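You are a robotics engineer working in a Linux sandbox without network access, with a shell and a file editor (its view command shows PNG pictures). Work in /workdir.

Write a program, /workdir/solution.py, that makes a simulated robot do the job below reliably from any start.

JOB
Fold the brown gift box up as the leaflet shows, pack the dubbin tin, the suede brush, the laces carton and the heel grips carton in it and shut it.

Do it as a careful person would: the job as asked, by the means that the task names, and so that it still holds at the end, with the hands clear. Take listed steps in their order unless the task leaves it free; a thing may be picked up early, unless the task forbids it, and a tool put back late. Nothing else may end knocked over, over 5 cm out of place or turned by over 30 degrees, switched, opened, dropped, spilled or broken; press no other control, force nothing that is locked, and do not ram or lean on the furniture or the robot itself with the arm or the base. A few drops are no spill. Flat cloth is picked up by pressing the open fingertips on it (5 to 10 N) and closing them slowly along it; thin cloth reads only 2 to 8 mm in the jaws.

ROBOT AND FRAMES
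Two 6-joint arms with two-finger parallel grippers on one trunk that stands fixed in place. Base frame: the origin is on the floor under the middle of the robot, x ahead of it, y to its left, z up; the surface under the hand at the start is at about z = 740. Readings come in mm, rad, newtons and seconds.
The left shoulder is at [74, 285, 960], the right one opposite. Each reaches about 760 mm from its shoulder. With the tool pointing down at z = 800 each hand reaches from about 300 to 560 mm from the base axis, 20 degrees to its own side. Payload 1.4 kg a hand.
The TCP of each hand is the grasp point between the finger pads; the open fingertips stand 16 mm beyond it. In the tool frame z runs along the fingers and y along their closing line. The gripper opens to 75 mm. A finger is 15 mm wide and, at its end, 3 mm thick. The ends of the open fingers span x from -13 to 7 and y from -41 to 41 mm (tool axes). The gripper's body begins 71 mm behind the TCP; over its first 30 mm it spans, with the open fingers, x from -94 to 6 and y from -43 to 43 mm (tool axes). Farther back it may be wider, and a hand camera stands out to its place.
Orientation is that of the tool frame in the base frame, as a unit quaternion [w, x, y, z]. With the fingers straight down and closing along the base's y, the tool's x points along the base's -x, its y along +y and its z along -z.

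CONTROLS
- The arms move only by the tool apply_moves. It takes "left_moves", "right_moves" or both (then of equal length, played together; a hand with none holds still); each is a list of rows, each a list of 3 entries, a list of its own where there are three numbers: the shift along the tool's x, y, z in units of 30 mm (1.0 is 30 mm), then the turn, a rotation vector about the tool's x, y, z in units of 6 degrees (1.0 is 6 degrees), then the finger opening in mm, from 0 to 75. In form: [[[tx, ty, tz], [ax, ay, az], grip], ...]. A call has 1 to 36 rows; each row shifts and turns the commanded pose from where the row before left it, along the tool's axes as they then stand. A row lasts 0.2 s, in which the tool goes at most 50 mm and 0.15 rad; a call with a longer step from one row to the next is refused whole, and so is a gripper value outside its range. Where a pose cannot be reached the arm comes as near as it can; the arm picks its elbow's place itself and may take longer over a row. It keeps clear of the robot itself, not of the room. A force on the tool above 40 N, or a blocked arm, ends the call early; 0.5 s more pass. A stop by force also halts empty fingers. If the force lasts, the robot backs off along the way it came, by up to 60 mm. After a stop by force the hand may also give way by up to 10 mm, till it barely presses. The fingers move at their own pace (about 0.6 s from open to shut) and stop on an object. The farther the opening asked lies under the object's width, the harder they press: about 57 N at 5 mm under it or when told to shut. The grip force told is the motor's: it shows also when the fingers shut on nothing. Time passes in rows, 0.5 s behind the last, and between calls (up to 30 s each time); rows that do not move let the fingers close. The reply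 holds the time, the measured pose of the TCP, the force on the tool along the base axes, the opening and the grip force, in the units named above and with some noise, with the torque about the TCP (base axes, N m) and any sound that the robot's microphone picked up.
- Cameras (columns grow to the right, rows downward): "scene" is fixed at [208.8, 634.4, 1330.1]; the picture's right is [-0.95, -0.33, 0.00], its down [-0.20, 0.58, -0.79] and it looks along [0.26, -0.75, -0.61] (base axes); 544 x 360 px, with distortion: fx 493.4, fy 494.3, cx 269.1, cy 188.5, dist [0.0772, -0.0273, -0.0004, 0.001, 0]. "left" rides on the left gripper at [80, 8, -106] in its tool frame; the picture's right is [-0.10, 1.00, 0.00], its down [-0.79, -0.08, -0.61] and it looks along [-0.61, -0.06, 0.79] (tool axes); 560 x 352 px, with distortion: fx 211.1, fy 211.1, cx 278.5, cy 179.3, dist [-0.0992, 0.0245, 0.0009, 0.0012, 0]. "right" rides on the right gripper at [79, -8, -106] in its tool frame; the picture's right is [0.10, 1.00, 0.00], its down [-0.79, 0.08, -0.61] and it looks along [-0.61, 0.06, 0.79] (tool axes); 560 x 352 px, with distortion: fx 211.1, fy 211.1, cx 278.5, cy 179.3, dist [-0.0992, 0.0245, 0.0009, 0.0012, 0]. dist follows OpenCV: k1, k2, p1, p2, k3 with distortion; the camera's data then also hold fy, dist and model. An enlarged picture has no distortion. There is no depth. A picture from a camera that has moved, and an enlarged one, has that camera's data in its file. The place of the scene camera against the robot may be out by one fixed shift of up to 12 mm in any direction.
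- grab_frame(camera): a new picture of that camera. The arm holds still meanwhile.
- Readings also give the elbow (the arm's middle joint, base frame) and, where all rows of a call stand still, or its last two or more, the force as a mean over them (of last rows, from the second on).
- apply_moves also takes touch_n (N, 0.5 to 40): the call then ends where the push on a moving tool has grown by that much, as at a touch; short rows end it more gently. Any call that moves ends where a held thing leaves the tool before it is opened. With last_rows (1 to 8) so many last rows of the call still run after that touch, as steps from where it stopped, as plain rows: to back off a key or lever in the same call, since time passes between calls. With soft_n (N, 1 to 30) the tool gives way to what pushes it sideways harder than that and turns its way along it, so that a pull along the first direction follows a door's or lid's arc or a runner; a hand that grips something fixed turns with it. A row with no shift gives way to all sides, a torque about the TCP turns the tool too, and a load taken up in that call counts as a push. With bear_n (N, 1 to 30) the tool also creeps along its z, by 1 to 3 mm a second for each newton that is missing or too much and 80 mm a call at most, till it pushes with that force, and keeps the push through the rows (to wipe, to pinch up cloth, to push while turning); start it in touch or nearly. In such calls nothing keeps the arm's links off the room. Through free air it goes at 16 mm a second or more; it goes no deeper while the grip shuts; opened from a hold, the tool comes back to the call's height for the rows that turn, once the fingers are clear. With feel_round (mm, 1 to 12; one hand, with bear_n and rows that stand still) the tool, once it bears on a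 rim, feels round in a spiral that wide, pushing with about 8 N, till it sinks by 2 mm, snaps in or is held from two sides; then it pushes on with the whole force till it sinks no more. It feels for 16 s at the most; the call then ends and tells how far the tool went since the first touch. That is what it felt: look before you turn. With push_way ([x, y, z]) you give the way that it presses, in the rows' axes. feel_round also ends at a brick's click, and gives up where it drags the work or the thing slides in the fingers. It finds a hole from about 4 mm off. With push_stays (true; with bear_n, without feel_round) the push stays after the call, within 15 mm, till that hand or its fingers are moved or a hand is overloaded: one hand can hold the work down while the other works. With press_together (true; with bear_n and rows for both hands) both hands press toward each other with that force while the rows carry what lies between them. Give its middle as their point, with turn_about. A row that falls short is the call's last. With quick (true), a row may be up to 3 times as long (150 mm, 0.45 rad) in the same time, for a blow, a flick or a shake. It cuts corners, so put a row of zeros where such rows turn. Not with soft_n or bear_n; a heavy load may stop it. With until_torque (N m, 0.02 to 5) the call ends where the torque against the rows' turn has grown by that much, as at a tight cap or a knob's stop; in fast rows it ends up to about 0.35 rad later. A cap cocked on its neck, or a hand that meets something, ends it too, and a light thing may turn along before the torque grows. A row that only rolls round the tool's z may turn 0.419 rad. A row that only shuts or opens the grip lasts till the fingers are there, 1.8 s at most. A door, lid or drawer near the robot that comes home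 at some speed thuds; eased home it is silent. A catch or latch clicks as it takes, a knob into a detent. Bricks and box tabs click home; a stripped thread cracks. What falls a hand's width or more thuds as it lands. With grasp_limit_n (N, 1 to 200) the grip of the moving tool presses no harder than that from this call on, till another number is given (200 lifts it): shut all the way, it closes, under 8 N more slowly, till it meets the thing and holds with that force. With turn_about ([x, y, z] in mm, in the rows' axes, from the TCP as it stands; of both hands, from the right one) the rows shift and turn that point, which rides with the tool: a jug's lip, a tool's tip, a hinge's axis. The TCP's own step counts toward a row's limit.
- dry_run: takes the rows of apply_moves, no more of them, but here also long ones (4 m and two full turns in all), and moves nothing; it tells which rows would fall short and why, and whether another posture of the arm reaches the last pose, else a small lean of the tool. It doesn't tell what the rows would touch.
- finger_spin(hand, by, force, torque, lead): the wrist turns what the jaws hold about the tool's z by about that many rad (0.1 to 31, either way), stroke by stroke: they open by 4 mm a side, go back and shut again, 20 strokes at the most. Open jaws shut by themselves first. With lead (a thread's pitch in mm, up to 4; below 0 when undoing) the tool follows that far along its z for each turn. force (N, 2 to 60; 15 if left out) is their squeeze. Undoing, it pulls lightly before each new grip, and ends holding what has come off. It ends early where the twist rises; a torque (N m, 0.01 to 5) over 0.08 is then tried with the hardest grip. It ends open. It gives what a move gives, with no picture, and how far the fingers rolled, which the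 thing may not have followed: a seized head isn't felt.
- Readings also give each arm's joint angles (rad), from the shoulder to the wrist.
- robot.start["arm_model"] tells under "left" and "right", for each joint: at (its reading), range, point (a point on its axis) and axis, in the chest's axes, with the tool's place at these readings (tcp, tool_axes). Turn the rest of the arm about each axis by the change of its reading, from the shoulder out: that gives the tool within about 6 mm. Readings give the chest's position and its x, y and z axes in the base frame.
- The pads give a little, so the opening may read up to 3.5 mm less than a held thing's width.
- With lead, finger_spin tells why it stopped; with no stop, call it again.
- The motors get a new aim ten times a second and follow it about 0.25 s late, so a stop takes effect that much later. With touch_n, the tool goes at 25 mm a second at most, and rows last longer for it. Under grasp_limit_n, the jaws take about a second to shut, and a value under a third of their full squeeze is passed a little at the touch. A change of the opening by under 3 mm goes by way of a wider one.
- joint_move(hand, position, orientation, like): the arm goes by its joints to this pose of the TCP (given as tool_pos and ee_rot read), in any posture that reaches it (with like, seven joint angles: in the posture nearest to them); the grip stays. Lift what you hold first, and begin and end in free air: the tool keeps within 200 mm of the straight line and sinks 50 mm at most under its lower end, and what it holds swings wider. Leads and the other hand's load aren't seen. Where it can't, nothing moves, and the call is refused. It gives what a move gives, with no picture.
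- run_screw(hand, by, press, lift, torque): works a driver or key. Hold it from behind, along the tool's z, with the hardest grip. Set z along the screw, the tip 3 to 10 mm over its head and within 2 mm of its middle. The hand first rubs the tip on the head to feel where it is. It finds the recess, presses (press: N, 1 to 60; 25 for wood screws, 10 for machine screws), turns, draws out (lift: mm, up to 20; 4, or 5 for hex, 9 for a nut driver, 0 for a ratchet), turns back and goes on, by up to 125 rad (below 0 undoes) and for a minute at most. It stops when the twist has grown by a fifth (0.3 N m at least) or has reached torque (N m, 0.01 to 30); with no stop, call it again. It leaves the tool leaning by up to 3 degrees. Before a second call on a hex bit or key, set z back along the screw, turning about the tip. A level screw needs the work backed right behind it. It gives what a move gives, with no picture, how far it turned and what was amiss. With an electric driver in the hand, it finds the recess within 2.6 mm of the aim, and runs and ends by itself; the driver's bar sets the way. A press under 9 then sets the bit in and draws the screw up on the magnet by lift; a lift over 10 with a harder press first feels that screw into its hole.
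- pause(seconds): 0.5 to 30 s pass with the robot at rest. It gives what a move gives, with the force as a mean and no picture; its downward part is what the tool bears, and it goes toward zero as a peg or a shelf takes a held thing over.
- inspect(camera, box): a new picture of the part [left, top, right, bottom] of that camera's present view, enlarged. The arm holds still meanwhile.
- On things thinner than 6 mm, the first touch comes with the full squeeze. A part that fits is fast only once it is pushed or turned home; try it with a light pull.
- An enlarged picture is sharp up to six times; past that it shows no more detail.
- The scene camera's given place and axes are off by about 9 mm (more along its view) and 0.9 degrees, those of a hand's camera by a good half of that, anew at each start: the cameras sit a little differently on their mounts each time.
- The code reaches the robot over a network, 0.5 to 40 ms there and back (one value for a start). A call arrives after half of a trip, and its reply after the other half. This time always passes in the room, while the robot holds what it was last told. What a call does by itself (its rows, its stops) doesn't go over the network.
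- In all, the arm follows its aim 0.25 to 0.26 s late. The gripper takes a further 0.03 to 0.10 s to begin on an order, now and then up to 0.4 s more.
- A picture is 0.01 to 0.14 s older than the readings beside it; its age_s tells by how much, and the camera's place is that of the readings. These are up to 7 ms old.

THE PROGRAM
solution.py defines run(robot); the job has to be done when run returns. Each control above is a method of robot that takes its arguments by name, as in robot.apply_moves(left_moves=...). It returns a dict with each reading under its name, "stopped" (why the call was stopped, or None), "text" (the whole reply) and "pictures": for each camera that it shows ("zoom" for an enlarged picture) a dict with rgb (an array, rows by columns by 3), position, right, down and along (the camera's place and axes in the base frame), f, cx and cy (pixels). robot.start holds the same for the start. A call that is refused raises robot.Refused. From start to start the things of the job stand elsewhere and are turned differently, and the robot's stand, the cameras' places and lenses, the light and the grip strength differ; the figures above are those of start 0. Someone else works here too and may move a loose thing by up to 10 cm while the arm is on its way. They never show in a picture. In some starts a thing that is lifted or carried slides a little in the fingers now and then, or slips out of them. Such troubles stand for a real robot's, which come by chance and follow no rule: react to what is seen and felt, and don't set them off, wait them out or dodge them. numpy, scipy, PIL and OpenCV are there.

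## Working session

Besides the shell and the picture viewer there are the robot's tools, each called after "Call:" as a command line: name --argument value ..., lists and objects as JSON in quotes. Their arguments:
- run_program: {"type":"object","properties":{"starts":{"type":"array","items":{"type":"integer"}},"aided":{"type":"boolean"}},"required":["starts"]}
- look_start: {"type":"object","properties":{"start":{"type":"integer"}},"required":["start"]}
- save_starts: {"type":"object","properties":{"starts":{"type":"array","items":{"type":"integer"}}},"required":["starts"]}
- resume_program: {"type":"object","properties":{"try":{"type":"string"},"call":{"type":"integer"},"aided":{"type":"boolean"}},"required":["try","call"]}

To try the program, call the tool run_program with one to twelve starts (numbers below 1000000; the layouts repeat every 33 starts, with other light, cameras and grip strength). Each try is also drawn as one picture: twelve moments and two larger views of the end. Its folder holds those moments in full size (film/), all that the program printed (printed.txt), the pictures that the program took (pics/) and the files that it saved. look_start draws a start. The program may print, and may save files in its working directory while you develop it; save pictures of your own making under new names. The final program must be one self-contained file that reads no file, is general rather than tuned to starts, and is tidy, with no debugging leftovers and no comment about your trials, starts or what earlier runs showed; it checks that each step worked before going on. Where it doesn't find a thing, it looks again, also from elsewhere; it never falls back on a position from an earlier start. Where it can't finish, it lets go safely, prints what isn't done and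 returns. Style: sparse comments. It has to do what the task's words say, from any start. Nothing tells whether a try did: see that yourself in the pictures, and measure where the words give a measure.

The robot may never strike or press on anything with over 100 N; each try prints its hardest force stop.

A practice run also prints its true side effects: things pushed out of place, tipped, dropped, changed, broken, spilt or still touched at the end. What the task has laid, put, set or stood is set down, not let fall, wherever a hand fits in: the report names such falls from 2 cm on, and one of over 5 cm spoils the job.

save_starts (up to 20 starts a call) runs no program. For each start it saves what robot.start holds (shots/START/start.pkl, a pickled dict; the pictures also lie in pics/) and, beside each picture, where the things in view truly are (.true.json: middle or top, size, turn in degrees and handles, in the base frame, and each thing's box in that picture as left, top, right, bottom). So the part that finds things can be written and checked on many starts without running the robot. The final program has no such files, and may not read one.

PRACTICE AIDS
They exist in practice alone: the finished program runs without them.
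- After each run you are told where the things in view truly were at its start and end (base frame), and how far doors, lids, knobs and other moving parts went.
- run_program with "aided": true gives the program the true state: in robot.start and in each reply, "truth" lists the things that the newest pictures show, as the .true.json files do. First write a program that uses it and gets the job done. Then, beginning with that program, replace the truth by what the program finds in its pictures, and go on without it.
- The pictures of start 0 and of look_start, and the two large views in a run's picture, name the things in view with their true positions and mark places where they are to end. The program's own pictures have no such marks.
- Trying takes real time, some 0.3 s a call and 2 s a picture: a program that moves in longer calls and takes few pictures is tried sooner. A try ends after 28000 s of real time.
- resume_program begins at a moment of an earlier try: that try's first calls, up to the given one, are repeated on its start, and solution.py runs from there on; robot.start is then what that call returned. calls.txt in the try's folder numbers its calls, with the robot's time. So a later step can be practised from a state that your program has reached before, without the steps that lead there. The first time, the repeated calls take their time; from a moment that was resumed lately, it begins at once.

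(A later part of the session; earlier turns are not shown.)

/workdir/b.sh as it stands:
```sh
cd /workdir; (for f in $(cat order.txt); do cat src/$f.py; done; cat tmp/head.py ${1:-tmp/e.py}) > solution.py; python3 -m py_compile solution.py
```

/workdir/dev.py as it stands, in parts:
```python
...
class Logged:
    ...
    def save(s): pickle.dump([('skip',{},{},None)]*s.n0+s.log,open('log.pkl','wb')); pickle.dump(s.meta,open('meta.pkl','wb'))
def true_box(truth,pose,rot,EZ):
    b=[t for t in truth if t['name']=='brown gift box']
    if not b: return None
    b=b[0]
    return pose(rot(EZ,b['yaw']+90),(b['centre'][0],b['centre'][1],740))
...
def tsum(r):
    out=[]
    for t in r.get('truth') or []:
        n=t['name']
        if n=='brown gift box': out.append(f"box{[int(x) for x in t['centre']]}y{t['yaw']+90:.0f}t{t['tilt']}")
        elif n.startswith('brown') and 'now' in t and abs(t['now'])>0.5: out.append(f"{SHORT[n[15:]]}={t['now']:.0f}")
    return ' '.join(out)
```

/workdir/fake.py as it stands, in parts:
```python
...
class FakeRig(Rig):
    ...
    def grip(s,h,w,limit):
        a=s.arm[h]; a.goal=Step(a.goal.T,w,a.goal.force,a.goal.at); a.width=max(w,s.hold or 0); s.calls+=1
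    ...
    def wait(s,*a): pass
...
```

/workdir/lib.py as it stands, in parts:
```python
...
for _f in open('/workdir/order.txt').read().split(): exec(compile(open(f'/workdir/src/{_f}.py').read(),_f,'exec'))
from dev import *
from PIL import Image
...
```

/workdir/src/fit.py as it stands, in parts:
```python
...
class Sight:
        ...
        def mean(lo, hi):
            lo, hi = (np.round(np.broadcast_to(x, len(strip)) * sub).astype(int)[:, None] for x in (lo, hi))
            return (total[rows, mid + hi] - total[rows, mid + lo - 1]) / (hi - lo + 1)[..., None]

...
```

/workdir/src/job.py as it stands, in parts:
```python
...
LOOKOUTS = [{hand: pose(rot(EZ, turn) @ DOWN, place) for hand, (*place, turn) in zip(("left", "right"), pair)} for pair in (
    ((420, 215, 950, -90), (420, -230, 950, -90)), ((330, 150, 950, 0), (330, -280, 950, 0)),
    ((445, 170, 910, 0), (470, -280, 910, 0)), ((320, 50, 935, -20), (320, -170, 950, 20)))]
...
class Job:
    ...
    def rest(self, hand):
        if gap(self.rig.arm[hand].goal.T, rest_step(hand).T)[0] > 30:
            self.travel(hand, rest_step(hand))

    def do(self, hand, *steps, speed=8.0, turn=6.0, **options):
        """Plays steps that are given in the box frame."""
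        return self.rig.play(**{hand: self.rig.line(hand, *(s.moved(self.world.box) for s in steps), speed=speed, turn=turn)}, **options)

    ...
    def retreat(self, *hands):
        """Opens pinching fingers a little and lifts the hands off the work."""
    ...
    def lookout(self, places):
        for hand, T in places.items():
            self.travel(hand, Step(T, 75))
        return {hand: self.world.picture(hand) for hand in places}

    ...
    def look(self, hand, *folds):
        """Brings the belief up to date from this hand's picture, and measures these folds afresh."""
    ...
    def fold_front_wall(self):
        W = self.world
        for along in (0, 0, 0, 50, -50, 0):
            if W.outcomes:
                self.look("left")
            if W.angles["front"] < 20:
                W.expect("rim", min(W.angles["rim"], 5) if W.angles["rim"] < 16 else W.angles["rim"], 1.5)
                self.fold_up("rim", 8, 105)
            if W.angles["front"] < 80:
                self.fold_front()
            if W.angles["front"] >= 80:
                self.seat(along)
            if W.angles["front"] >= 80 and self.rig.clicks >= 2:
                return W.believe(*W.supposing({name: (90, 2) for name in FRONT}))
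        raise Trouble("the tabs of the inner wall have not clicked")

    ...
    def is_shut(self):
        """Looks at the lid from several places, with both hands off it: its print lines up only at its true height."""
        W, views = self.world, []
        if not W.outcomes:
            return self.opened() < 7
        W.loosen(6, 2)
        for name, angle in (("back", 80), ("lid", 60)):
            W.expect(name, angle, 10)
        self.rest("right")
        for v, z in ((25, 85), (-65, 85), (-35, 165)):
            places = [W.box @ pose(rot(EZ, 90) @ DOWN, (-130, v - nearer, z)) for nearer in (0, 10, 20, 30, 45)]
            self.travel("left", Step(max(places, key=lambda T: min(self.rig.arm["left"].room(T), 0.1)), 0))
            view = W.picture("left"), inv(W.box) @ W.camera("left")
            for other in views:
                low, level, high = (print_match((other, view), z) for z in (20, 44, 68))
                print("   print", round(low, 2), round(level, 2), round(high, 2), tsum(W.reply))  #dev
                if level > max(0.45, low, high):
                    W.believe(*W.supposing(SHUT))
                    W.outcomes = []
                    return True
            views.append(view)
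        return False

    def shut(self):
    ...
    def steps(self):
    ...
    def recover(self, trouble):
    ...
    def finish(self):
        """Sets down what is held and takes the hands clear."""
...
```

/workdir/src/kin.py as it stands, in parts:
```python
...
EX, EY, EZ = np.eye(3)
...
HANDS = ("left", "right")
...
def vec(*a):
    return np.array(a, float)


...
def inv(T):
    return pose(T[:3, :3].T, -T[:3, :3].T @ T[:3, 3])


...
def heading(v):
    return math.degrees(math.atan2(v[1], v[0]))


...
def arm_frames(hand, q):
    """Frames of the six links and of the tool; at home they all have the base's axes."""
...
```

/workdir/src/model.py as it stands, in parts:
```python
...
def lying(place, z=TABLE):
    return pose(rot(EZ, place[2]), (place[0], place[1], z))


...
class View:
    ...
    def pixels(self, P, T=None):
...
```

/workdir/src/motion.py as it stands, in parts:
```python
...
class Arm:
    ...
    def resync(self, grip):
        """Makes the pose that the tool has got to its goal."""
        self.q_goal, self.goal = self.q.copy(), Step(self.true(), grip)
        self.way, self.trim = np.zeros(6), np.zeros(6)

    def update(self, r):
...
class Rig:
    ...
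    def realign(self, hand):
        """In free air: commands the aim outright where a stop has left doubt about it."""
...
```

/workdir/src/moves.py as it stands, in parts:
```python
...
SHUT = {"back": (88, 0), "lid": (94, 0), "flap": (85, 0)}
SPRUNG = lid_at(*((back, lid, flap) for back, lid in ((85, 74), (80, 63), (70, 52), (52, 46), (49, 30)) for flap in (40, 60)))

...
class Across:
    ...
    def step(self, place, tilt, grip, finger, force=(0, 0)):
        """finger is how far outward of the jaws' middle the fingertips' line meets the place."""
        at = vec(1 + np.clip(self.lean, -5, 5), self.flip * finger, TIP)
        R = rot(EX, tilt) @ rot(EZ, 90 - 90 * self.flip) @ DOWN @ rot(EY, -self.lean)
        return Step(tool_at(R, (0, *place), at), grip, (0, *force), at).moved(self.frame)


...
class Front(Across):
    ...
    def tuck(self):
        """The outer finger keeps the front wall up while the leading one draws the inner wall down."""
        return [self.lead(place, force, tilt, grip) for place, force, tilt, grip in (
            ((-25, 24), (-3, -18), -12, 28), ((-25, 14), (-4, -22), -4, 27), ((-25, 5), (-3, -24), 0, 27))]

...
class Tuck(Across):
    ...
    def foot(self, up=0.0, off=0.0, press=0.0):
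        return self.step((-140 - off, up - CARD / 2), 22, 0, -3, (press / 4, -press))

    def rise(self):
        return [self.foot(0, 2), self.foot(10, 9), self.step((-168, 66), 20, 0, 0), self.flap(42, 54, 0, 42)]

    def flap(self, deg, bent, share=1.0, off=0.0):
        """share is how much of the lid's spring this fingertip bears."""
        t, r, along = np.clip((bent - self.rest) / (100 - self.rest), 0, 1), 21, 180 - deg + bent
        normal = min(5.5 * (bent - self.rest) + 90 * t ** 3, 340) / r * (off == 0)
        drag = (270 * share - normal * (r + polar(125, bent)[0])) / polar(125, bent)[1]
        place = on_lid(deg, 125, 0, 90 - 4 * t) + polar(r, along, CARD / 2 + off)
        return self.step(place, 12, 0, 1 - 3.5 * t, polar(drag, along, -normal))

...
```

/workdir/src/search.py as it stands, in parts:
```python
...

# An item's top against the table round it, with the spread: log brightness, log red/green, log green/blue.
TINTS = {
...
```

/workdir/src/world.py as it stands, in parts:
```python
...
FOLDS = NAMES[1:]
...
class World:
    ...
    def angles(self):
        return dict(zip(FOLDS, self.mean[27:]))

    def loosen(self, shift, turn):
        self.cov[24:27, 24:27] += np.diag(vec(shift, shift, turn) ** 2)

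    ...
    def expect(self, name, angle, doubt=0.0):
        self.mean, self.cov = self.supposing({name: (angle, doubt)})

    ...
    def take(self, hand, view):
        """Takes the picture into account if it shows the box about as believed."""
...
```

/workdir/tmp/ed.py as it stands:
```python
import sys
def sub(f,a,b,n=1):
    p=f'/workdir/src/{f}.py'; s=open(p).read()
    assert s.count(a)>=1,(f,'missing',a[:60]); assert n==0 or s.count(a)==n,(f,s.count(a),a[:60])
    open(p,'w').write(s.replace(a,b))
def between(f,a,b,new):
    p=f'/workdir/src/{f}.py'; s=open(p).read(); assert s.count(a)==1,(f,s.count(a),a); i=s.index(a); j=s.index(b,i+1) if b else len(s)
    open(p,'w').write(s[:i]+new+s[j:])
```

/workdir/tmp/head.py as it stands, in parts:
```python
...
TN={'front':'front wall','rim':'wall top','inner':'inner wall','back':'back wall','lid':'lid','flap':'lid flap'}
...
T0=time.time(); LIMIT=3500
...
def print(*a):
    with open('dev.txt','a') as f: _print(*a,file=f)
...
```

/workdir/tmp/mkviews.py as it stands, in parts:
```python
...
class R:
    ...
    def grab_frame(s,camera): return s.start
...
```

```bash
cd /workdir; cat > tmp/p90.py <<'E'
from ed import *
sub("moves","""        return [self.foot(0, 2), self.foot(10, 9), self.step((-168, 66), 20, 0, 0), self.flap(42, 54, 0, 42)]
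""","""        wide = [self.step((-168, 135), 16, 0, 0)] * (self.rest < 48)
        return [self.foot(0, 2), self.foot(10, 9), self.step((-168, 66), 20, 0, 0), *wide, self.flap(42, min(self.rest, 54), 0, 42)]
""")
sub("job","""        self.look("left")
        self.do("left", tuck.foot(8, 13), speed=10)
""","""        self.look("left")
        tuck.rest = W.angles["flap"]
        self.do("left", tuck.foot(8, 13), speed=10)
""")
sub("moves","for flap in (40, 60)","for flap in (35, 58)")
E
./py tmp/p90.py
cat > tmp/e_r2.py <<'E'
def stages(J): return J.steps()
def alltruth(robot,cams=('scene',)):
    T={}
    for c in cams:
        r=robot.grab_frame(camera=c); print(robot.n,tsum(r)); T.update({t['name']:t for t in r.get('truth') or []})
    return T
def run(robot):
    global T0; T0=time.time(); robot=Logged(robot); J=Job(robot); rig=J.rig; W=J.world
    try:
        W.mean[24:27]=423,-36,-104; W.loosen(6,2)
        for k in FOLDS: W.expect(k,88)
        J.low,J.high,J.edge,J.placed,J.work=vec(300,-520),vec(680,225),285,True,vec(425,-60,-98)
        for h in HANDS: rig.arm[h].sure=False
        rig.wait(20)
        for h in HANDS:
            a=rig.arm[h]; a.resync(a.width); a.aim=a.read.copy(); rig.realign(h)
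        J.retreat(); W.expect('back',60); W.expect('lid',40); W.expect('flap',32)
        for h in HANDS: J.rest(h); rig.grip(h,75,200)
        T=alltruth(robot); B=true_box(T.values(),pose,rot,EZ); W.mean[24:27]=B[0,3],B[1,3],heading(B[:3,0])
        for k,n in TN.items():
            if 'brown gift box '+n in T: W.expect(k,T['brown gift box '+n]['now'])
        W.expect('back',W.angles['back'],12)
        for k in (0,1):
            for h,v in J.lookout(LOOKOUTS[k]).items(): W.take(h,v)
        W.outcomes=SPRUNG
        for _ in range(2):
            try:
                J.shut(); print('SHUT'); break
            except Trouble as e:
                print('TROUBLE',robot.n,e); J.recover(e); alltruth(robot)
        J.finish(); alltruth(robot)
    except Exception: print(traceback.format_exc())
    finally: robot.save()
E
sh b.sh tmp/e_r2.py; cat tmp/f2.out
```

```text
1(1) ok t=13 []
0(0) ok t=14 []
2(2) ok t=9 []
3(3) ok t=12 []
```

Call:
resume_program --try "087_start229" --call 681 --aided true

```text
start 229: the program ran to its end; ended at 1446 s after 31 calls; force stops 0; side effects: none; picture: runs/089_start229/film.png
truly, at the start (base frame, mm): brown gift box middle [424.0, -169.0, 741.0], turned -121.0 degrees; dubbin tin middle [429.0, 171.0, 751.0], turned -45.0 degrees; brown gift box inside top [425.0, -170.0, 743.0], turned -121.0 degrees; suede brush middle [436.0, 85.0, 753.0], turned 176.0 degrees; laces carton middle [327.0, -486.0, 749.0], turned -23.0 degrees; heel grips carton middle [435.0, -456.0, 749.0], turned 135.0 degrees; brown gift box right side middle [361.0, -275.0, 741.0], turned to 0.0 degrees (shut 90.0, open 0.0); brown gift box right back ear middle [437.0, -320.0, 741.0], turned to 0.0 degrees (shut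 90.0, open 0.0); brown gift box inner wall middle [305.0, -99.0, 741.0], turned to 0.0 degrees (shut 90.0, open 0.0); brown gift box left front ear middle [408.0, -17.0, 741.0], turned to -0.0 degrees (shut 90.0, open 0.0); brown gift box wall top middle [326.0, -111.0, 741.0], turned to -0.0 degrees (shut 90.0, open 0.0); brown gift box right front ear middle [283.0, -229.0, 741.0], turned to -0.0 degrees (shut 90.0, open 0.0); brown gift box right lid wing middle [518.0, -356.0, 741.0], turned to 0.0 degrees (shut 90.0, open 0.0); brown gift box front wall middle [347.0, -124.0, 741.0], turned to -0.0 degrees (shut 90.0, open 0.0); brown gift box back wall middle [501.0, -215.0, 741.0], turned to -0.0 degrees (shut 90.0, open 0.0); brown gift box lid middle [573.0, -258.0, 741.0], turned to -0.0 degrees (shut 90.0, open 0.0)
truly, at the end (base frame, mm): brown gift box middle [423.0, -31.0, 741.0], turned 166.0 degrees; dubbin tin middle [377.0, 0.0, 754.0], turned -59.0 degrees; brown gift box inside top [423.0, -33.0, 743.0], turned 166.0 degrees; suede brush middle [471.0, -15.0, 756.0], turned 167.0 degrees; laces carton middle [374.0, -58.0, 752.0], turned -14.0 degrees; heel grips carton middle [449.0, -74.0, 752.0], turned 166.0 degrees; skate wheel middle [342.0, 277.0, 776.0], turned 0.0 degrees; yellow cone cushion middle [423.0, 317.0, 754.0], turned -90.0 degrees; thumb nut middle [423.0, 262.0, 756.0], turned -90.0 degrees; parts board middle [463.0, 317.0, 759.0], turned -90.0 degrees; cushion washer middle [488.0, 317.0, 760.0], turned -90.0 degrees; cushion washer middle [488.0, 372.0, 760.0], turned -90.0 degrees; toe stop middle [485.0, 262.0, 769.0], turned -90.0 degrees; brown gift box lid middle [404.0, -109.0, 836.0], turned to 51.5 degrees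 (shut 90.0, open 0.0); brown gift box right lid wing middle [313.0, -70.0, 835.0], turned to 88.3 degrees (shut 90.0, open 0.0); brown gift box lid flap middle [411.0, -83.0, 909.0], turned to 31.8 degrees (shut 90.0, open 0.0)
truly, parts that move: brown gift box right side turns from 90 (shut) to 0 (open) degrees: 0 at the start, 0 to 89.1 on the way, 89.1 at the end; brown gift box right back ear turns from 90 (shut) to 0 (open) degrees: 0 at the start, 0 to 90.1 on the way, 86.1 at the end; brown gift box inner wall turns from 90 (shut) to 0 (open) degrees: 0 at the start, 0 to 0 on the way, 0 at the end; brown gift box left front ear turns from 90 (shut) to 0 (open) degrees: -0 at the start, -0 to -0 on the way, -0 at the end; brown gift box wall top turns from 90 (shut) to 0 (open) degrees: -0 at the start, -0 to 89.7 on the way, 89.6 at the end; brown gift box right front ear turns from 90 (shut) to 0 (open) degrees: -0 at the start, -0 to 89.5 on the way, 89.5 at the end; brown gift box right lid wing turns from 90 (shut) to 0 (open) degrees: 0 at the start, 0 to 88.3 on the way, 88.3 at the end; brown gift box front wall turns from 90 (shut) to 0 (open) degrees: -0 at the start, -0 to 89.3 on the way, 89.3 at the end
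```

```bash
cd /workdir; cut -c1-260 runs/089*/dev.txt; cat tmp/f2.out
```

```text
12 box[423, -31, 741]y256t0 Rw=88
mount left [  73.7    9.4 -102.5] 0.51
mount right [  75.2   -7.1 -100.6] 0.53
16 look left ok q=0.40 n=193 d[0, 0]-2 !bw~59 !lid~40 box[423, -31, 741]y256t0 flap=32 lid=52 Lw=88 Rw=88 bw=52
16 look right BAD q=0.39 n=9 d[0, 0]-2 !bw~59 !lid~40 box[423, -31, 741]y256t0 flap=32 lid=52 Lw=88 Rw=88 bw=52
20 look left ok q=0.39 n=256 d[-4, 0]-1 !lid~40 box[423, -31, 741]y256t0 Rfe=90 flap=32 lid=52 wt=90 Rw=88 Rs=89 fw=89
20 look right ok q=0.43 n=124 d[-5, -2]-1 !lid~40 box[423, -31, 741]y256t0 Rfe=90 flap=32 lid=52 wt=90 Rw=88 Rs=89 fw=89
   print 0.48 0.51 0.12 box[423, -31, 741]y256t0 Rfe=90 wt=90 fw=89 Rs=89 Rw=88 Rbe=86
SHUT
31 box[423, -31, 741]y256t0 lid=52 Rw=88 flap=32
1(1) ok t=13 []
0(0) ok t=14 []
2(2) ok t=9 []
3(3) ok t=12 []
4(4) ok t=12 []
5(5) CRASH , line 836, in shut
lib.Trouble: no way to reach the lid

During handling of the above exception, another exception occurred:

Traceback (most recent call last):
  File "/workdir/tmp/f2.py", line 19, in one
    if not J.attempt(n,f): res='FAILED '+n; break
           ~~~~~~~~~^^^^^
  File "job", line 910, in attempt
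NameError: name 'traceback' is not defined. Did you forget to import 'traceback'?
 t=16 []
6(6) ok t=15 []
7(7) ok t=13 []
8(8) ok t=12 []
9(9) ok t=9 []
10(10) ok t=10 []
11(11) ok t=13 []
12(12) ok t=13 []
13(13) ok t=17 []
14(14) ok t=13 []
15(15) CRASH 9, in within_reach
lib.Trouble: no way to reach the back

During handling of the above exception, another exception occurred:

Traceback (most recent call last):
  File "/workdir/tmp/f2.py", line 19, in one
    if not J.attempt(n,f): res='FAILED '+n; break
           ~~~~~~~~~^^^^^
  File "job", line 910, in attempt
NameError: name 'traceback' is not defined. Did you forget to import 'traceback'?
 t=12 []
16(16) ok t=13 []
17(17) ok t=14 []
18(18) ok t=12 []
19(19) ok t=13 []
20(20) ok t=13 []
22(22) CRASH old_ear
lib.Trouble: the ('back ear', 1) has sprung back

During handling of the above exception, another exception occurred:

Traceback (most recent call last):
  File "/workdir/tmp/f2.py", line 19, in one
    if not J.attempt(n,f): res='FAILED '+n; break
           ~~~~~~~~~^^^^^
  File "job", line 910, in attempt
NameError: name 'traceback' is not defined. Did you forget to import 'traceback'?
 t=5 []
21(21) CRASH ^^^^^^^^^^^^^^^^
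lib.Trouble: the left hand cannot reach

During handling of the above exception, another exception occurred:

Traceback (most recent call last):
  File "/workdir/tmp/f2.py", line 19, in one
    if not J.attempt(n,f): res='FAILED '+n; break
           ~~~~~~~~~^^^^^
  File "job", line 910, in attempt
NameError: name 'traceback' is not defined. Did you forget to import 'traceback'?
 t=10 []
23(23) ok t=11 []
```

```bash
cd /workdir; grep -h "   print " runs/*/dev.txt | cut -c1-120; ls runs/089_start229/pics; ls runs/*/log.pkl | wc -l; grep -l "   print " runs/*/dev.txt;  sed -i 's/^from dev import \*/from dev import *\nimport traceback/' lib.py; cat tmp/f2.out | grep "^[0-9]"
```

```text
   print 0.22 0.8 0.16 box[395, -4, 741]y252t0 Rfe=90 wt=90 fw=89 iw=89 flap=84 Rs=90 Rw=88 lid=96
   print 0.1 0.23 0.06 box[406, -5, 741]y250t0 Rfe=90 wt=90 fw=89 iw=89 flap=84 Rs=90 Rw=88 lid=96 Lfe=90
   print 0.72 0.72 0.31 box[406, -5, 741]y250t0 wt=90 Rfe=90 fw=89 iw=89 flap=84 lid=96 Lfe=90 Rs=90 Rw=88 Lw=88
   print 0.04 0.78 0.13 box[406, -5, 741]y250t0 wt=90 Rfe=90 fw=89 iw=89 flap=84 lid=96 Lfe=90 Rs=90 Rw=88 Lw=88
   print 0.29 0.78 0.14 box[426, 2, 741]y252t0 Rfe=90 wt=90 fw=89 iw=89 flap=85 Rs=90 Rw=90 lid=94 Lfe=90 Rbe=89
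   print 0.45 0.25 0.07 box[431, 8, 741]y258t0 Rfe=90 wt=91 fw=89 iw=88 Rs=89 Lfe=90 Rbe=86
   print 0.59 0.28 0.15 box[431, 8, 741]y258t0 wt=91 fw=89 iw=88 Lfe=90 Rs=89 flap=46 Rw=93 Ls=89 lid=30
   print 0.57 0.42 0.21 box[431, 8, 741]y258t0 wt=91 fw=89 iw=88 Lfe=90 Rs=89 flap=46 Rw=93 Ls=89 lid=30
   print 0.37 0.14 0.17 box[456, 75, 741]y265t0 Rfe=90 wt=90 fw=89 Rs=89 Rbe=86 Rw=93 bw=50
   print 0.22 0.15 0.1 box[456, 75, 741]y265t0 wt=90 fw=89 Rs=89 flap=52 Rw=93 lid=28 Rbe=86 Ls=89
   print 0.21 0.25 0.15 box[456, 75, 741]y265t0 wt=90 fw=89 Rs=89 flap=52 Rw=93 lid=28 Rbe=86 Ls=89
   print 0.3 0.51 0.25 box[423, -2, 741]y257t0 Rfe=90 wt=90 flap=90 fw=89 iw=89 Rw=88 Rs=89 lid=86 Rbe=89
   print 0.59 0.23 0.08 box[448, 36, 741]y265t0 Rfe=90 wt=90 fw=89 iw=89 Rs=90 Lfe=90 Rbe=86 Rw=93 bw=49 Ls=89
   print 0.52 0.42 0.12 box[448, 36, 741]y265t0 wt=90 fw=89 iw=89 Rfe=90 Lfe=90 Rs=90 flap=48 Rw=93 lid=32 Ls=89
   print 0.56 0.38 0.07 box[448, 36, 741]y265t0 wt=90 fw=89 iw=89 Rfe=90 Lfe=90 Rs=90 flap=48 Rw=93 lid=32 Ls=89
   print 0.29 0.35 0.09 box[450, 118, 741]y270t0 wt=92 Rfe=90 iw=87 fw=89 Rs=90 Rbe=86 Rw=93 bw=50 lid=30
   print 0.31 0.35 0.2 box[450, 118, 741]y270t0 wt=92 iw=87 fw=89 flap=48 lid=30 Rw=93 Rs=90 Rbe=86 Lw=90 Ls=90
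   print 0.47 0.18 0.16 box[419, 60, 741]y259t0 Rfe=90 wt=90 fw=89 iw=89 Rs=89 Lfe=90 Rw=88
   print 0.57 0.39 0.09 box[419, 60, 741]y259t0 wt=90 fw=89 Rfe=90 iw=89 Lfe=90 flap=50 Rs=89 Rw=88
   print 0.57 0.27 0.1 box[419, 60, 741]y259t0 wt=90 fw=89 Rfe=90 iw=89 Lfe=90 flap=50 Rs=89 Rw=88
   print 0.33 0.78 0.16 box[417, 56, 741]y258t0 Rfe=90 wt=90 fw=89 iw=89 flap=85 Rs=90 Rw=88 lid=95 Lfe=90
   print 0.25 0.64 0.2 box[434, 40, 741]y259t0 Rfe=90 wt=91 fw=89 flap=89 iw=88 Rw=87 Rs=89 lid=90 Lfe=90 Rbe=89
   print 0.47 0.74 0.19 box[398, -47, 741]y258t0 Rfe=90 wt=92 fw=89 iw=87 flap=84 Rs=90 Rw=92 lid=96 Lfe=90
   print 0.31 0.83 0.21 box[450, -29, 741]y261t0 Rfe=90 wt=94 fw=89 iw=86 flap=84 Rs=90 Rw=88 lid=96 Rbe=89
   print 0.33 0.68 0.15 box[410, 7, 741]y258t0 Rfe=90 wt=90 fw=89 flap=84 Rs=90 Rw=88 lid=95 Lfe=90
   print 0.58 0.84 0.12 box[420, 22, 741]y260t0 Rfe=90 wt=90 fw=89 iw=89 flap=85 Rs=90 Rw=93 lid=95 Lfe=90 Rbe=89
   print 0.18 0.43 0.12 box[400, 16, 741]y260t0 Rfe=90 wt=92 fw=89 iw=88 flap=86 Rs=90 Rw=92 lid=94 Lfe=90
   print 0.63 0.84 0.35 box[400, 16, 741]y260t0 wt=92 fw=89 Rfe=90 iw=88 flap=86 lid=94 Lfe=90 Rw=92 Rs=90 Lw=88
   print 0.35 0.57 0.23 box[391, -19, 741]y262t0 Rfe=90 wt=90 flap=90 fw=89 iw=89 Rw=88 Rs=89 lid=88 Lfe=90 Rbe=89
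   print 0.24 0.72 0.24 box[430, -15, 741]y265t0 Rfe=90 wt=92 fw=89 flap=89 iw=87 Rw=88 lid=90 Rs=90 Lfe=90 Rbe=89
   print 0.26 0.91 0.16 box[401, 38, 741]y259t0 Rfe=90 wt=90 fw=89 iw=89 flap=86 Rs=89 Rw=93 lid=93 Lfe=90 Rbe=89
   print 0.26 0.73 0.21 box[390, -43, 741]y263t0 Rfe=90 wt=90 fw=89 flap=89 iw=89 Rw=89 Rs=89 lid=90 Lfe=90
   print 0.24 0.79 0.17 box[422, 35, 741]y260t0 Rfe=90 wt=90 fw=89 iw=89 flap=84 Rs=90 Rw=89 lid=96 Lfe=90 Rbe=89
   print 0.48 0.51 0.12 box[423, -31, 741]y256t0 Rfe=90 wt=90 fw=89 Rs=89 Rw=88 Rbe=86
751_scene.json
751_scene.png
754_left.json
754_left.png
755_right.json
755_right.png
758_left.json
758_left.png
759_right.json
759_right.png
762_left.json
762_left.png
764_left.json
764_left.png
770_scene.json
770_scene.png
92
runs/082_start113/dev.txt
runs/082_start117/dev.txt
runs/082_start121/dev.txt
runs/083_start131/dev.txt
runs/083_start133/dev.txt
runs/083_start134/dev.txt
runs/083_start143/dev.txt
runs/083_start147/dev.txt
runs/084_start164/dev.txt
runs/084_start167/dev.txt
runs/084_start170/dev.txt
runs/084_start171/dev.txt
runs/084_start178/dev.txt
runs/084_start179/dev.txt
runs/084_start184/dev.txt
runs/084_start190/dev.txt
runs/084_start191/dev.txt
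runs/084_start194/dev.txt
runs/089_start229/dev.txt
1(1) ok t=13 []
0(0) ok t=14 []
2(2) ok t=9 []
3(3) ok t=12 []
4(4) ok t=12 []
5(5) CRASH , line 836, in shut
6(6) ok t=15 []
7(7) ok t=13 []
8(8) ok t=12 []
9(9) ok t=9 []
10(10) ok t=10 []
11(11) ok t=13 []
12(12) ok t=13 []
13(13) ok t=17 []
14(14) ok t=13 []
15(15) CRASH 9, in within_reach
16(16) ok t=13 []
17(17) ok t=14 []
18(18) ok t=12 []
19(19) ok t=13 []
20(20) ok t=13 []
22(22) CRASH old_ear
21(21) CRASH ^^^^^^^^^^^^^^^^
23(23) ok t=11 []
25(25) ok t=12 []
24(24) ok t=24 []
```

```bash
cd /workdir; ./py - <<'E'
from PIL import Image
import glob
f=sorted(glob.glob('runs/089_start229/pics/*_left.png'))
print(f)
ims=[Image.open(n).convert('RGB') for n in f[-4:]]
W=Image.new('RGB',(2*560,2*352))
for i,im in enumerate(ims):
    W.paste(im,((i%2)*560,(i//2)*352))
W.save('tmp/m.png')
E
```

```text
['runs/089_start229/pics/754_left.png', 'runs/089_start229/pics/758_left.png', 'runs/089_start229/pics/762_left.png', 'runs/089_start229/pics/764_left.png']
```

View /workdir/tmp/m.png

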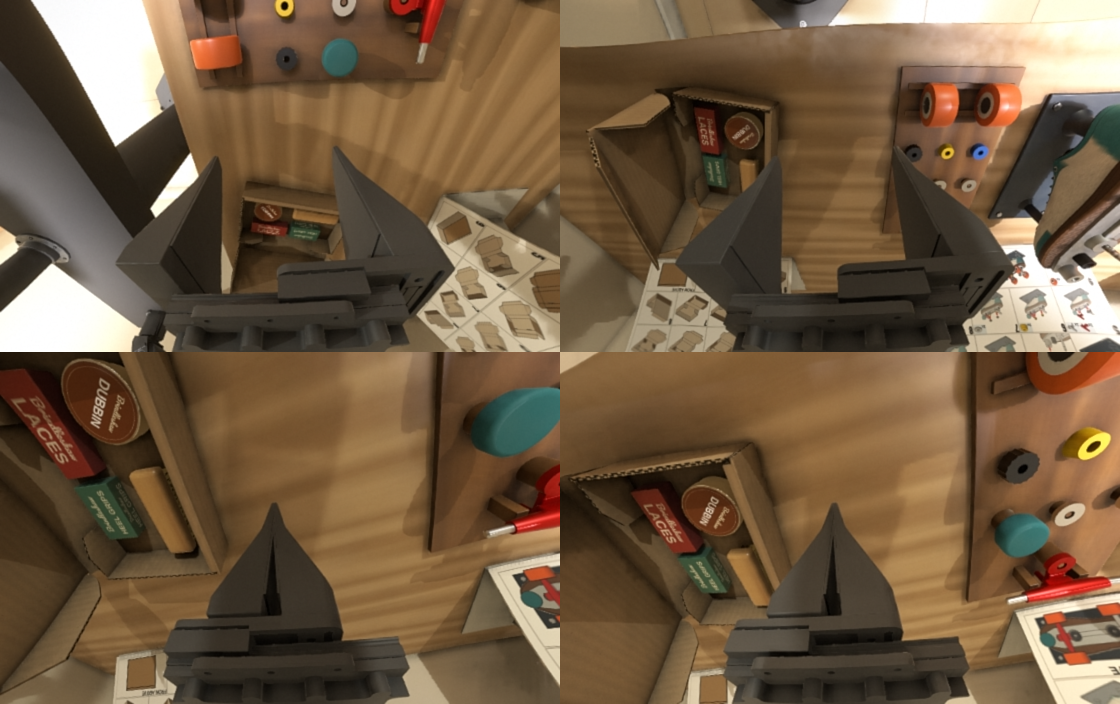

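```bash
cd /workdir; grep -n "def tones" -A14 src/*.py; cat > tmp/p91.py <<'E'
from ed import *
sub("search","""# An item's top against the table""","""def shows_green(view, camera):
    \"\"\"Whether the green carton is to be seen inside the box (camera in the box frame).\"\"\"
    u, v = np.mgrid[-60:61, -90:91]
    px = view.pixels(np.stack([u, v, np.full(u.shape, 22)], -1), camera).astype(np.float32)
    tones = cv2.remap(view.tones(), px, None, cv2.INTER_LINEAR, borderValue=(0, 0, 0, 1))
    red = tones[..., 1][tones[..., 3] < 0.05]
    return red.size > 3000 and (red < np.median(red) - 0.5).sum() > 400


# An item's top against the table""")
sub("job","""            for other in views:
                low, level""","""            if shows_green(*view):
                return False
            for other in views:
                low, level""")
sub("job","if level > max(0.45, low, high):","if level > max(0.45, low + 0.1, high + 0.1):")
E
./py tmp/p91.py
cat > tmp/t91.py <<'E'
from lib import *
for d in ['089_start229']+[os.path.basename(os.path.dirname(f)) for f in glob.glob('runs/08[34]*/dev.txt') if '   print ' in open(f).read()]:
    L=pickle.load(open(f'runs/{d}/log.pkl','rb')); M=pickle.load(open(f'runs/{d}/meta.pkl','rb'))
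    out=[]; last=None
    for i,(n,kw,r,C) in enumerate(L):
        if 'left_tool_pos' in r: last=r
        k=i+1
        if n=='grab_frame' and kw['camera']=='left' and k in M and i>len(L)-14 and r.get('pictures'):
            m=M[k]; v=View(r['pictures']['left']); v.mask=np.unpackbits(m['mask'])[:v.rgb.shape[0]*v.rgb.shape[1]].reshape(v.rgb.shape[:2]).astype(bool)
            q=np.array(last['left_joint angles'])[[0,1,3,4,5,6]]+np.radians(m['mean'][:6]+m['mean'][6:12])
            cam=inv(lying(m['mean'][24:27]))@arm_frames('left',q)[-1]@m['mount']
            u,vv=np.mgrid[-60:61,-90:91]
            px=v.pixels(np.stack([u,vv,np.full(u.shape,22)],-1),cam).astype(np.float32)
            t=cv2.remap(v.tones(),px,None,cv2.INTER_LINEAR,borderValue=(0,0,0,1)); red=t[...,1][t[...,3]<0.05]
            out.append((red.size,int((red<np.median(red)-0.5).sum()),int((red<np.median(red)-0.35).sum()),[round(t['now']) for t in r.get('truth') or [] if t['name'].endswith('box lid')]))
    print(d,out)
E
timeout 40 ./py tmp/t91.py; sh b.sh tmp/e_r2.py
```

```text
src/model.py:88:    def tones(self):
src/model.py-89-        """Log brightness, two log colour ratios, and the mask."""
src/model.py-90-        if self._tones is None:
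src/model.py-91-            r, g, b = np.log(self.rgb.astype(np.float32) + 6).transpose(2, 0, 1)
src/model.py-92-            mask = np.zeros_like(r) if self.mask is None else self.mask.astype(np.float32)
src/model.py-93-            self._tones = np.dstack([0.4 * r + 0.45 * g + 0.15 * b, r - g, g - b, mask])
src/model.py-94-        return self._tones
src/model.py-95-
src/model.py-96-    def pixels(self, P, T=None):
src/model.py-97-        T = self.T if T is None else T
src/model.py-98-        d = (np.asarray(P, float) - T[:3, 3]) @ T[:3, :3]
src/model.py-99-        z = np.maximum(d[..., 2], 1e-3)
src/model.py-100-        x, y = d[..., 0] / z, d[..., 1] / z
src/model.py-101-        k1, k2, p1, p2, _ = self.dist
src/model.py-102-        r2 = np.minimum(x * x + y * y, 4.0)
089_start229 [(19860, 1162, 2196, [52])]
Traceback (most recent call last):
  File "/workdir/tmp/t91.py", line 3, in <module>
    L=pickle.load(open(f'runs/{d}/log.pkl','rb')); M=pickle.load(open(f'runs/{d}/meta.pkl','rb'))
                  ~~~~^^^^^^^^^^^^^^^^^^^^^^^^^^
FileNotFoundError: [Errno 2] No such file or directory: 'runs/083_start143/log.pkl'
```

```bash
cd /workdir; grep "^[0-9]" tmp/f2.out | grep -v " ok "; (timeout 200 ./py tmp/f2.py 5 15 22 21 > tmp/f2b.out 2>&1 &) ; sed -n 460,632p src/job.py
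```

```text
5(5) CRASH , line 836, in shut
15(15) CRASH 9, in within_reach
22(22) CRASH old_ear
21(21) CRASH ^^^^^^^^^^^^^^^^
29(29) CRASH old_ear
            return 6
        rig.wait(4)
        return 0.57 * (min(most, goal) - 9)

    def strokes(self, name, least, goal):
        """Levers a panel up in one way, hold by hold; tells whether it stays at the least angle before progress ends."""
        W, slant, stalled = self.world, -2.0, 0
        hand, way = self.one_way(name, lever_moves(name))
        way.hardest = max(28 - sum(key[0] == name for key in self.used), 24)
        self.travel(hand, way.set_for(W.angles[name]).stand(slant, 75, up=55).moved(W.box))
        self.look(hand, name)
        while (rest := W.angles[name]) < least and stalled < 3:
            after, outward = self.lever(hand, way.set_for(rest), rest, slant, goal)
            self.lift_off(hand, 55)
            self.rig.realign(hand)
            W.loosen(3, 1.5)
            W.expect(name, after, min(1 + after / 5, 10))
            self.look(hand, name)
            slant = np.clip(slant + np.clip(0.3 * (outward - 0.5), -1.7, 1.7) * (rest < 8), -6, 2)
            stalled += 1 if W.angles[name] < rest + 5 else 0.3
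        return rest >= least

    def fold_up(self, name, least, goal):
        if not any(self.strokes(name, least, goal) for _ in range(3)):
            raise Trouble(f"the {name} does not come up")

    def fold_ear(self, name):
        """A back ear that sticks out jams the back wall."""
        W = self.world
        least = 62 if name[0] == "front ear" else min(82.5 - sum(key[0] == name for key in self.used), 80.5)
        if W.angles[name] > least:
            return
        hand, way, hold = self.take_places(name)
        self.do(hand, way.above(25), speed=15)
        self.look(hand, name)
        if abs(W.angles[name] - way.rest) > 20:
            raise Trouble(f"the {name} stands elsewhere")
        self.do(hand, way.above(0), speed=8)
        self.rig.settle(hand, 2)
        self.do(hand, *[way.closing(k / 5) for k in range(1, 6)], grasp_limit_n=200)
        self.do(hand, *way.sweep(), way.sweep()[-1], turn=8, grasp_limit_n=25)
        self.mark(hand, "end")  #dev
        self.rig.wait(10)
        self.do(hand, *[way.at(deg, 0) for deg in np.linspace(way.last, 82, 7)], *[way.at(80, 28)] * 3, way.at(80, 28, 45), turn=8)
        self.let_go(hand, hold)
        W.expect(name, 0.59 * way.last, 5)
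        self.look(hand, name)
        if W.angles[name] < least:
            raise Trouble(f"the {name} has sprung back")

    def press_rim(self, hand, way, creased):
        """Bends the rim over the ears; tells how far the fingertip has sunk. Where they jam, they do less so the next time."""
        arm, steps = self.rig.arm[hand], way.again() if creased else way.over()
        self.do(hand, steps[0], speed=12)
        self.rig.settle(hand, 1.5)
        self.do(hand, *steps[1:-2 if creased else None], speed=5)
        self.mark(hand, "upright")  #dev
        if creased:
            self.do(hand, *steps[-2:], speed=3, turn=4)
        for grip in (29, 33, 38):
            self.do(hand, *[way.press(grip)] * 8, speed=3)
            self.mark(hand, "pressed")  #dev
            if (sunk := arm.goal.T[2, 3] - arm.true()[2, 3]) > (17 if creased else 6):
                break
        return sunk

    def roll_front(self, hand, way):
        """Draws the inner wall down against the ears and eases the squeeze while its tabs sink into the slots."""
        arm, self.rig.clicks, self.world.outcomes = self.rig.arm[hand], 0, CREASED
        for k in range(4):
            creased = k > 0 or way.bend > 42
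            sunk = self.press_rim(hand, way, creased)
            if sunk > 27.5:
                break
            if sunk <= (17 if creased else 6):  # lower down, it is the ears or the wrong crease that give way
                self.rig.wait(12)
            self.do(hand, *way.off(), speed=8)
        else:
            self.world.outcomes = UNCREASED + BENT
            return self.do(hand, way.above(25))
        if move_pts(inv(self.world.box) @ arm.true(), arm.goal.at)[0] < -53:  # down the wrong side of the inner wall
            self.world.outcomes = UNCREASED + BENT
            return self.lift_off(hand, 55)
        self.do(hand, *way.tuck(), way.tuck()[-1], speed=4)
        self.mark(hand, "tuck")  #dev
        if arm.width < 33:
            self.rig.wait(20)
            self.do(hand, way.step((-12, 8), 0, 27, 0, (-3, 0)), *[way.astride(10, 0)] * 8, grasp_limit_n=25)
            self.do(hand, *[way.astride(10, 0)] * 5, grasp_limit_n=200)
        self.mark(hand, "squeezed")  #dev
        if not 5 < arm.width < 13:
            self.world.outcomes = UNCREASED + BENT
        else:
            light = arm.width - (1.5 if arm.squeeze > 44 else 0.3)  # the jaws ignore too small a change
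            self.do(hand, *[way.astride(10, light)] * 4, grasp_limit_n=12)
            if way.raised and arm.squeeze > 28:
                self.do(hand, *[way.astride(10, light + 3.2)] * 3, *[way.astride(10, light - 1)] * 7)
            light = arm.goal.grip
            self.do(hand, *[way.astride(3, light, 22)] * 4, way.astride(3, light, 8), speed=3)
            self.mark(hand, "dragged")  #dev
        ajar, wide = arm.width + 3.5, max(30, arm.width + 15)
        self.do(hand, *[way.astride(4, ajar)] * 4, *[way.astride(14, wide)] * 3, way.astride(90, wide), grasp_limit_n=200)

    def fold_front(self):
        W = self.world
        hand, way, hold = self.take_places("front")
        self.do(hand, way.above(15), speed=15)
        self.look(hand)
        W.outcomes = UNCREASED
        if not way.raised:
            self.do(hand, way.above(6), speed=5)
            self.rig.settle(hand)
            self.do(hand, *way.sweep(), speed=6)
            self.mark(hand, "swept")  #dev
            self.rig.wait(5)
            self.do(hand, *way.back(), speed=12)
            W.take(hand, W.picture(hand))
        if W.outcomes or W.angles["front"] > 20:
            self.roll_front(hand, way)
        self.let_go(hand, hold)
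        self.look(hand)

    def seat(self, along):
        """Presses the rim down, so that the tabs click home."""
        W = self.world
        hand, way = self.one_way("rim", across(Seat, (along,)))
        self.travel(hand, way.at(90).moved(W.box))
        self.look(hand)
        self.do(hand, way.at(56), way.at(52), speed=12)
        self.rig.settle(hand)
        W.outcomes = CREASED
        self.do(hand, *[way.at(45, 10)] * 3, *[way.at(45, 24)] * 10, speed=3)
        self.mark(hand, "seated")  #dev
        self.lift_off(hand, 45)
        W.loosen(2, 1)
        self.look(hand)

    def fold_front_wall(self):
        W = self.world
        for along in (0, 0, 0, 50, -50, 0):
            if W.outcomes:
                self.look("left")
            if W.angles["front"] < 20:
                W.expect("rim", min(W.angles["rim"], 5) if W.angles["rim"] < 16 else W.angles["rim"], 1.5)
                self.fold_up("rim", 8, 105)
            if W.angles["front"] < 80:
                self.fold_front()
            if W.angles["front"] >= 80:
                self.seat(along)
            if W.angles["front"] >= 80 and self.rig.clicks >= 2:
                return W.believe(*W.supposing({name: (90, 2) for name in FRONT}))
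        raise Trouble("the tabs of the inner wall have not clicked")

    def fold_back(self):
        W = self.world
        hand, way, hold = self.take_places("back")
        for _ in range(4):
            way = Back(W.angles, way.flip, way.lean, way.along)
            self.do(hand, way.above(12), speed=10)
            self.rig.settle(hand, 1.5)
            W.outcomes = lid_at((0, 0), (16, 0), (4, 14), (10, 20), *[(46, 2), (38, 16)] * (not way.flat))
            self.do(hand, *way.sweep(), speed=7)
            self.mark(hand, "swept")  #dev
            self.rig.wait(4 if way.flat else 15)
            self.do(hand, *way.back(), speed=15)
            W.loosen(2, 1)
            self.look(hand)
            if W.angles["back"] > 30:
                return self.let_go(hand, hold)
        raise Trouble("the back wall does not come up")

    # ------------------------------------------------------------ packing
```

```bash
cd /workdir; sed -i "s/ if '   print ' in open(f).read()\]/ if '   print ' in open(f).read() and os.path.exists(os.path.dirname(f)+'\/log.pkl')]/; s/08\[34\]\*/08[234]*/; s/i>len(L)-14/i>len(L)-18/" tmp/t91.py; timeout 60 ./py tmp/t91.py; cat tmp/f2b.out
```

```text
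089_start229 [(21818, 798, 2315, [52]), (19860, 1162, 2196, [52])]
```

Call:
resume_program --try "087_start229" --call 681 --aided true

```text
start 229: the program ran to its end; ended at 1454 s after 35 calls; force stops 0; side effects: gift back is still touched; gift lid is still touched; gift front is still touched; picture: runs/090_start229/film.png
truly, at the start (base frame, mm): brown gift box middle [424.0, -169.0, 741.0], turned -121.0 degrees; dubbin tin middle [429.0, 171.0, 751.0], turned -45.0 degrees; brown gift box inside top [425.0, -170.0, 743.0], turned -121.0 degrees; suede brush middle [436.0, 85.0, 753.0], turned 176.0 degrees; laces carton middle [327.0, -486.0, 749.0], turned -23.0 degrees; heel grips carton middle [435.0, -456.0, 749.0], turned 135.0 degrees; brown gift box right side middle [361.0, -275.0, 741.0], turned to 0.0 degrees (shut 90.0, open 0.0); brown gift box right back ear middle [437.0, -320.0, 741.0], turned to 0.0 degrees (shut 90.0, open 0.0); brown gift box inner wall middle [305.0, -99.0, 741.0], turned to 0.0 degrees (shut 90.0, open 0.0); brown gift box left front ear middle [408.0, -17.0, 741.0], turned to -0.0 degrees (shut 90.0, open 0.0); brown gift box wall top middle [326.0, -111.0, 741.0], turned to -0.0 degrees (shut 90.0, open 0.0); brown gift box right front ear middle [283.0, -229.0, 741.0], turned to -0.0 degrees (shut 90.0, open 0.0); brown gift box right lid wing middle [518.0, -356.0, 741.0], turned to 0.0 degrees (shut 90.0, open 0.0); brown gift box front wall middle [347.0, -124.0, 741.0], turned to -0.0 degrees (shut 90.0, open 0.0); brown gift box back wall middle [501.0, -215.0, 741.0], turned to -0.0 degrees (shut 90.0, open 0.0); brown gift box lid middle [573.0, -258.0, 741.0], turned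 to -0.0 degrees (shut 90.0, open 0.0)
truly, at the end (base frame, mm): brown gift box middle [423.0, -32.0, 741.0], turned 166.0 degrees; dubbin tin middle [377.0, 0.0, 754.0], turned -59.0 degrees; brown gift box inside top [422.0, -33.0, 743.0], turned 166.0 degrees; suede brush middle [470.0, -16.0, 756.0], turned 167.0 degrees; laces carton middle [373.0, -59.0, 752.0], turned -14.0 degrees; heel grips carton middle [448.0, -75.0, 752.0], turned 166.0 degrees; brown gift box front wall middle [439.0, 34.0, 763.0], turned to 89.3 degrees (shut 90.0, open 0.0); brown gift box wall top middle [439.0, 31.0, 785.0], turned to 89.6 degrees (shut 90.0, open 0.0); brown gift box lid middle [418.0, -51.0, 816.0], turned to 66.7 degrees (shut 90.0, open 0.0); brown gift box back wall middle [406.0, -100.0, 763.0], turned to 82.5 degrees (shut 90.0, open 0.0); brown gift box left back ear middle [482.0, -113.0, 763.0], turned to 88.9 degrees (shut 90.0, open 0.0); brown gift box right back ear middle [332.0, -76.0, 763.0], turned to 88.9 degrees (shut 90.0, open 0.0); brown gift box lid flap middle [435.0, 18.0, 848.0], turned to 31.8 degrees (shut 90.0, open 0.0); brown gift box left lid wing middle [515.0, -64.0, 804.0], turned to 88.0 degrees (shut 90.0, open 0.0); brown gift box right lid wing middle [326.0, -17.0, 804.0], turned to 88.2 degrees (shut 90.0, open 0.0); brown gift box left side middle [522.0, -57.0, 763.0], turned to 89.1 degrees (shut 90.0, open 0.0)
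truly, parts that move: brown gift box right side turns from 90 (shut) to 0 (open) degrees: 0 at the start, 0 to 89.1 on the way, 89.1 at the end; brown gift box right back ear turns from 90 (shut) to 0 (open) degrees: 0 at the start, 0 to 90.1 on the way, 88.9 at the end; brown gift box inner wall turns from 90 (shut) to 0 (open) degrees: 0 at the start, 0 to 0 on the way, 0 at the end; brown gift box left front ear turns from 90 (shut) to 0 (open) degrees: -0 at the start, -0 to -0 on the way, -0 at the end; brown gift box wall top turns from 90 (shut) to 0 (open) degrees: -0 at the start, -0 to 89.7 on the way, 89.6 at the end; brown gift box right front ear turns from 90 (shut) to 0 (open) degrees: -0 at the start, -0 to 89.5 on the way, 89.5 at the end; brown gift box right lid wing turns from 90 (shut) to 0 (open) degrees: 0 at the start, 0 to 88.3 on the way, 88.2 at the end; brown gift box front wall turns from 90 (shut) to 0 (open) degrees: -0 at the start, -0 to 89.3 on the way, 89.3 at the end
```

```bash
cd /workdir; cut -c1-230 runs/090*/dev.txt; cat tmp/f2b.out;  grep "^[0-9]" tmp/f2.out | tail -8
```

```text
12 box[422, -35, 741]y256t0 Rw=88
mount left [  73.6    9.3 -102.6] 0.52
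mount right [  75.3   -6.3 -100.6] 0.52
16 look left ok q=0.41 n=192 d[0, 1]-3 !bw~60 !lid~40 box[422, -35, 741]y256t0 flap=32 lid=52 Lw=88 Rw=88 bw=52
16 look right BAD q=0.45 n=12 d[0, 1]-3 !bw~60 !lid~40 box[422, -35, 741]y256t0 flap=32 lid=52 Lw=88 Rw=88 bw=52
20 look left ok q=0.38 n=260 d[-4, 0]-1 !lid~40 box[422, -35, 741]y256t0 flap=32 Rfe=90 lid=52 wt=90 Rw=88 Rs=89 fw=89
20 look right ok q=0.43 n=124 d[-5, -1]-1 !lid~40 box[422, -35, 741]y256t0 flap=32 Rfe=90 lid=52 wt=90 Rw=88 Rs=89 fw=89
shut [(10.0, -1, 0), (9.0, -1, 10)]
   outcomes [(0.34, 126), (0.4, 104), (0.36, 119), (0.34, 116), (0.4, 182), (0.39, 183), (0.4, 184), (0.4, 186), (0.35, 175), (0.36, 184)]
25 look left ok q=0.40 n=184 d[-2, -3]-1 box[422, -35, 741]y256t0 wt=90 fw=89 Rfe=90 Rs=89 Ls=89 lid=52 flap=32 bw=52 Rbe=86 Lbe=86
32 look right ok q=0.47 n=73 d[0, 0]+0 box[422, -35, 741]y256t0 fw=89 wt=90 lid=52 flap=32 Ls=89 bw=52 Lw=88 Rw=88 Rs=89 Lbe=86
35 claw at [31.   2.9 66. ] err [ 1.9  2.9 -3.1] F [ 3.1 -3.9  2.1] w 63.2 0.3 box[423, -32, 741]y256t0 fw=89 wt=90 lid=67 bw=82 Lbe=89 Rbe=89 flap=32 Lw=88 Rw=88 Ls=89
Traceback (most recent call last):
  File "solution.py", line 2679, in run
    J.shut(); print('SHUT'); break
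    ~~~~~~^^
  File "solution.py", line 2468, in shut
    self.tuck_flap(push[2], tuck[2], self.lower_lid(push[2], tuck[2]))
                                     ~~~~~~~~~~~~~~^^^^^^^^^^^^^^^^^^
  File "solution.py", line 2400, in lower_lid
    self.do("left", *tuck.rise()[:2], speed=6)
                     ~~~~~~~~~^^
  File "solution.py", line 1452, in rise
    wide = [self.step((-168, 135), 16, 0, 0)] * (self.rest < 48)
           ~~~~~~~~~~~~~~~~~~~~~~~~~~~~~~~~~~~^~~~~~~~~~~~~~~~~~
TypeError: can't multiply sequence by non-int of type 'numpy.bool'

5(5) FAILED shut the lid t=31 [('shut the lid: no way to reach the lid.', 12)]
22(22) CRASH Traceback (most recent call last):
  File "/workdir/tmp/f2.py", line 19, in one
    if not J.attempt(n,f): res='FAILED '+n; break
           ~~~~~~~~~^^^^^
  File "job", line 909, in attempt
  File "job", line 841, in shut
  File "job", line 773, in lower_lid
  File "moves", line 261, in rise
TypeError: can't multiply sequence by non-int of type 'numpy.bool'
 t=18 [("fold the left back ear in: the ('back ear', 1) has sprung back.", 1)]
15(15) FAILED fold the back wall up t=58 [('fold the back wall up: no way to reach the back.', 12)]
21(21) CRASH Traceback (most recent call last):
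  File "/workdir/tmp/f2.py", line 19, in one
    if not J.attempt(n,f): res='FAILED '+n; break
           ~~~~~~~~~^^^^^
  File "job", line 909, in attempt
  File "job", line 841, in shut
  File "job", line 773, in lower_lid
  File "moves", line 261, in rise
TypeError: can't multiply sequence by non-int of type 'numpy.bool'
 t=13 [('fold the back wall up: the left hand cannot reach.', 3)]
24(24) ok t=24 []
26(26) ok t=15 []
27(27) ok t=16 []
28(28) ok t=12 []
29(29) CRASH old_ear
30(30) ok t=25 []
31(31) ok t=29 []
32(32) ok t=27 []
```

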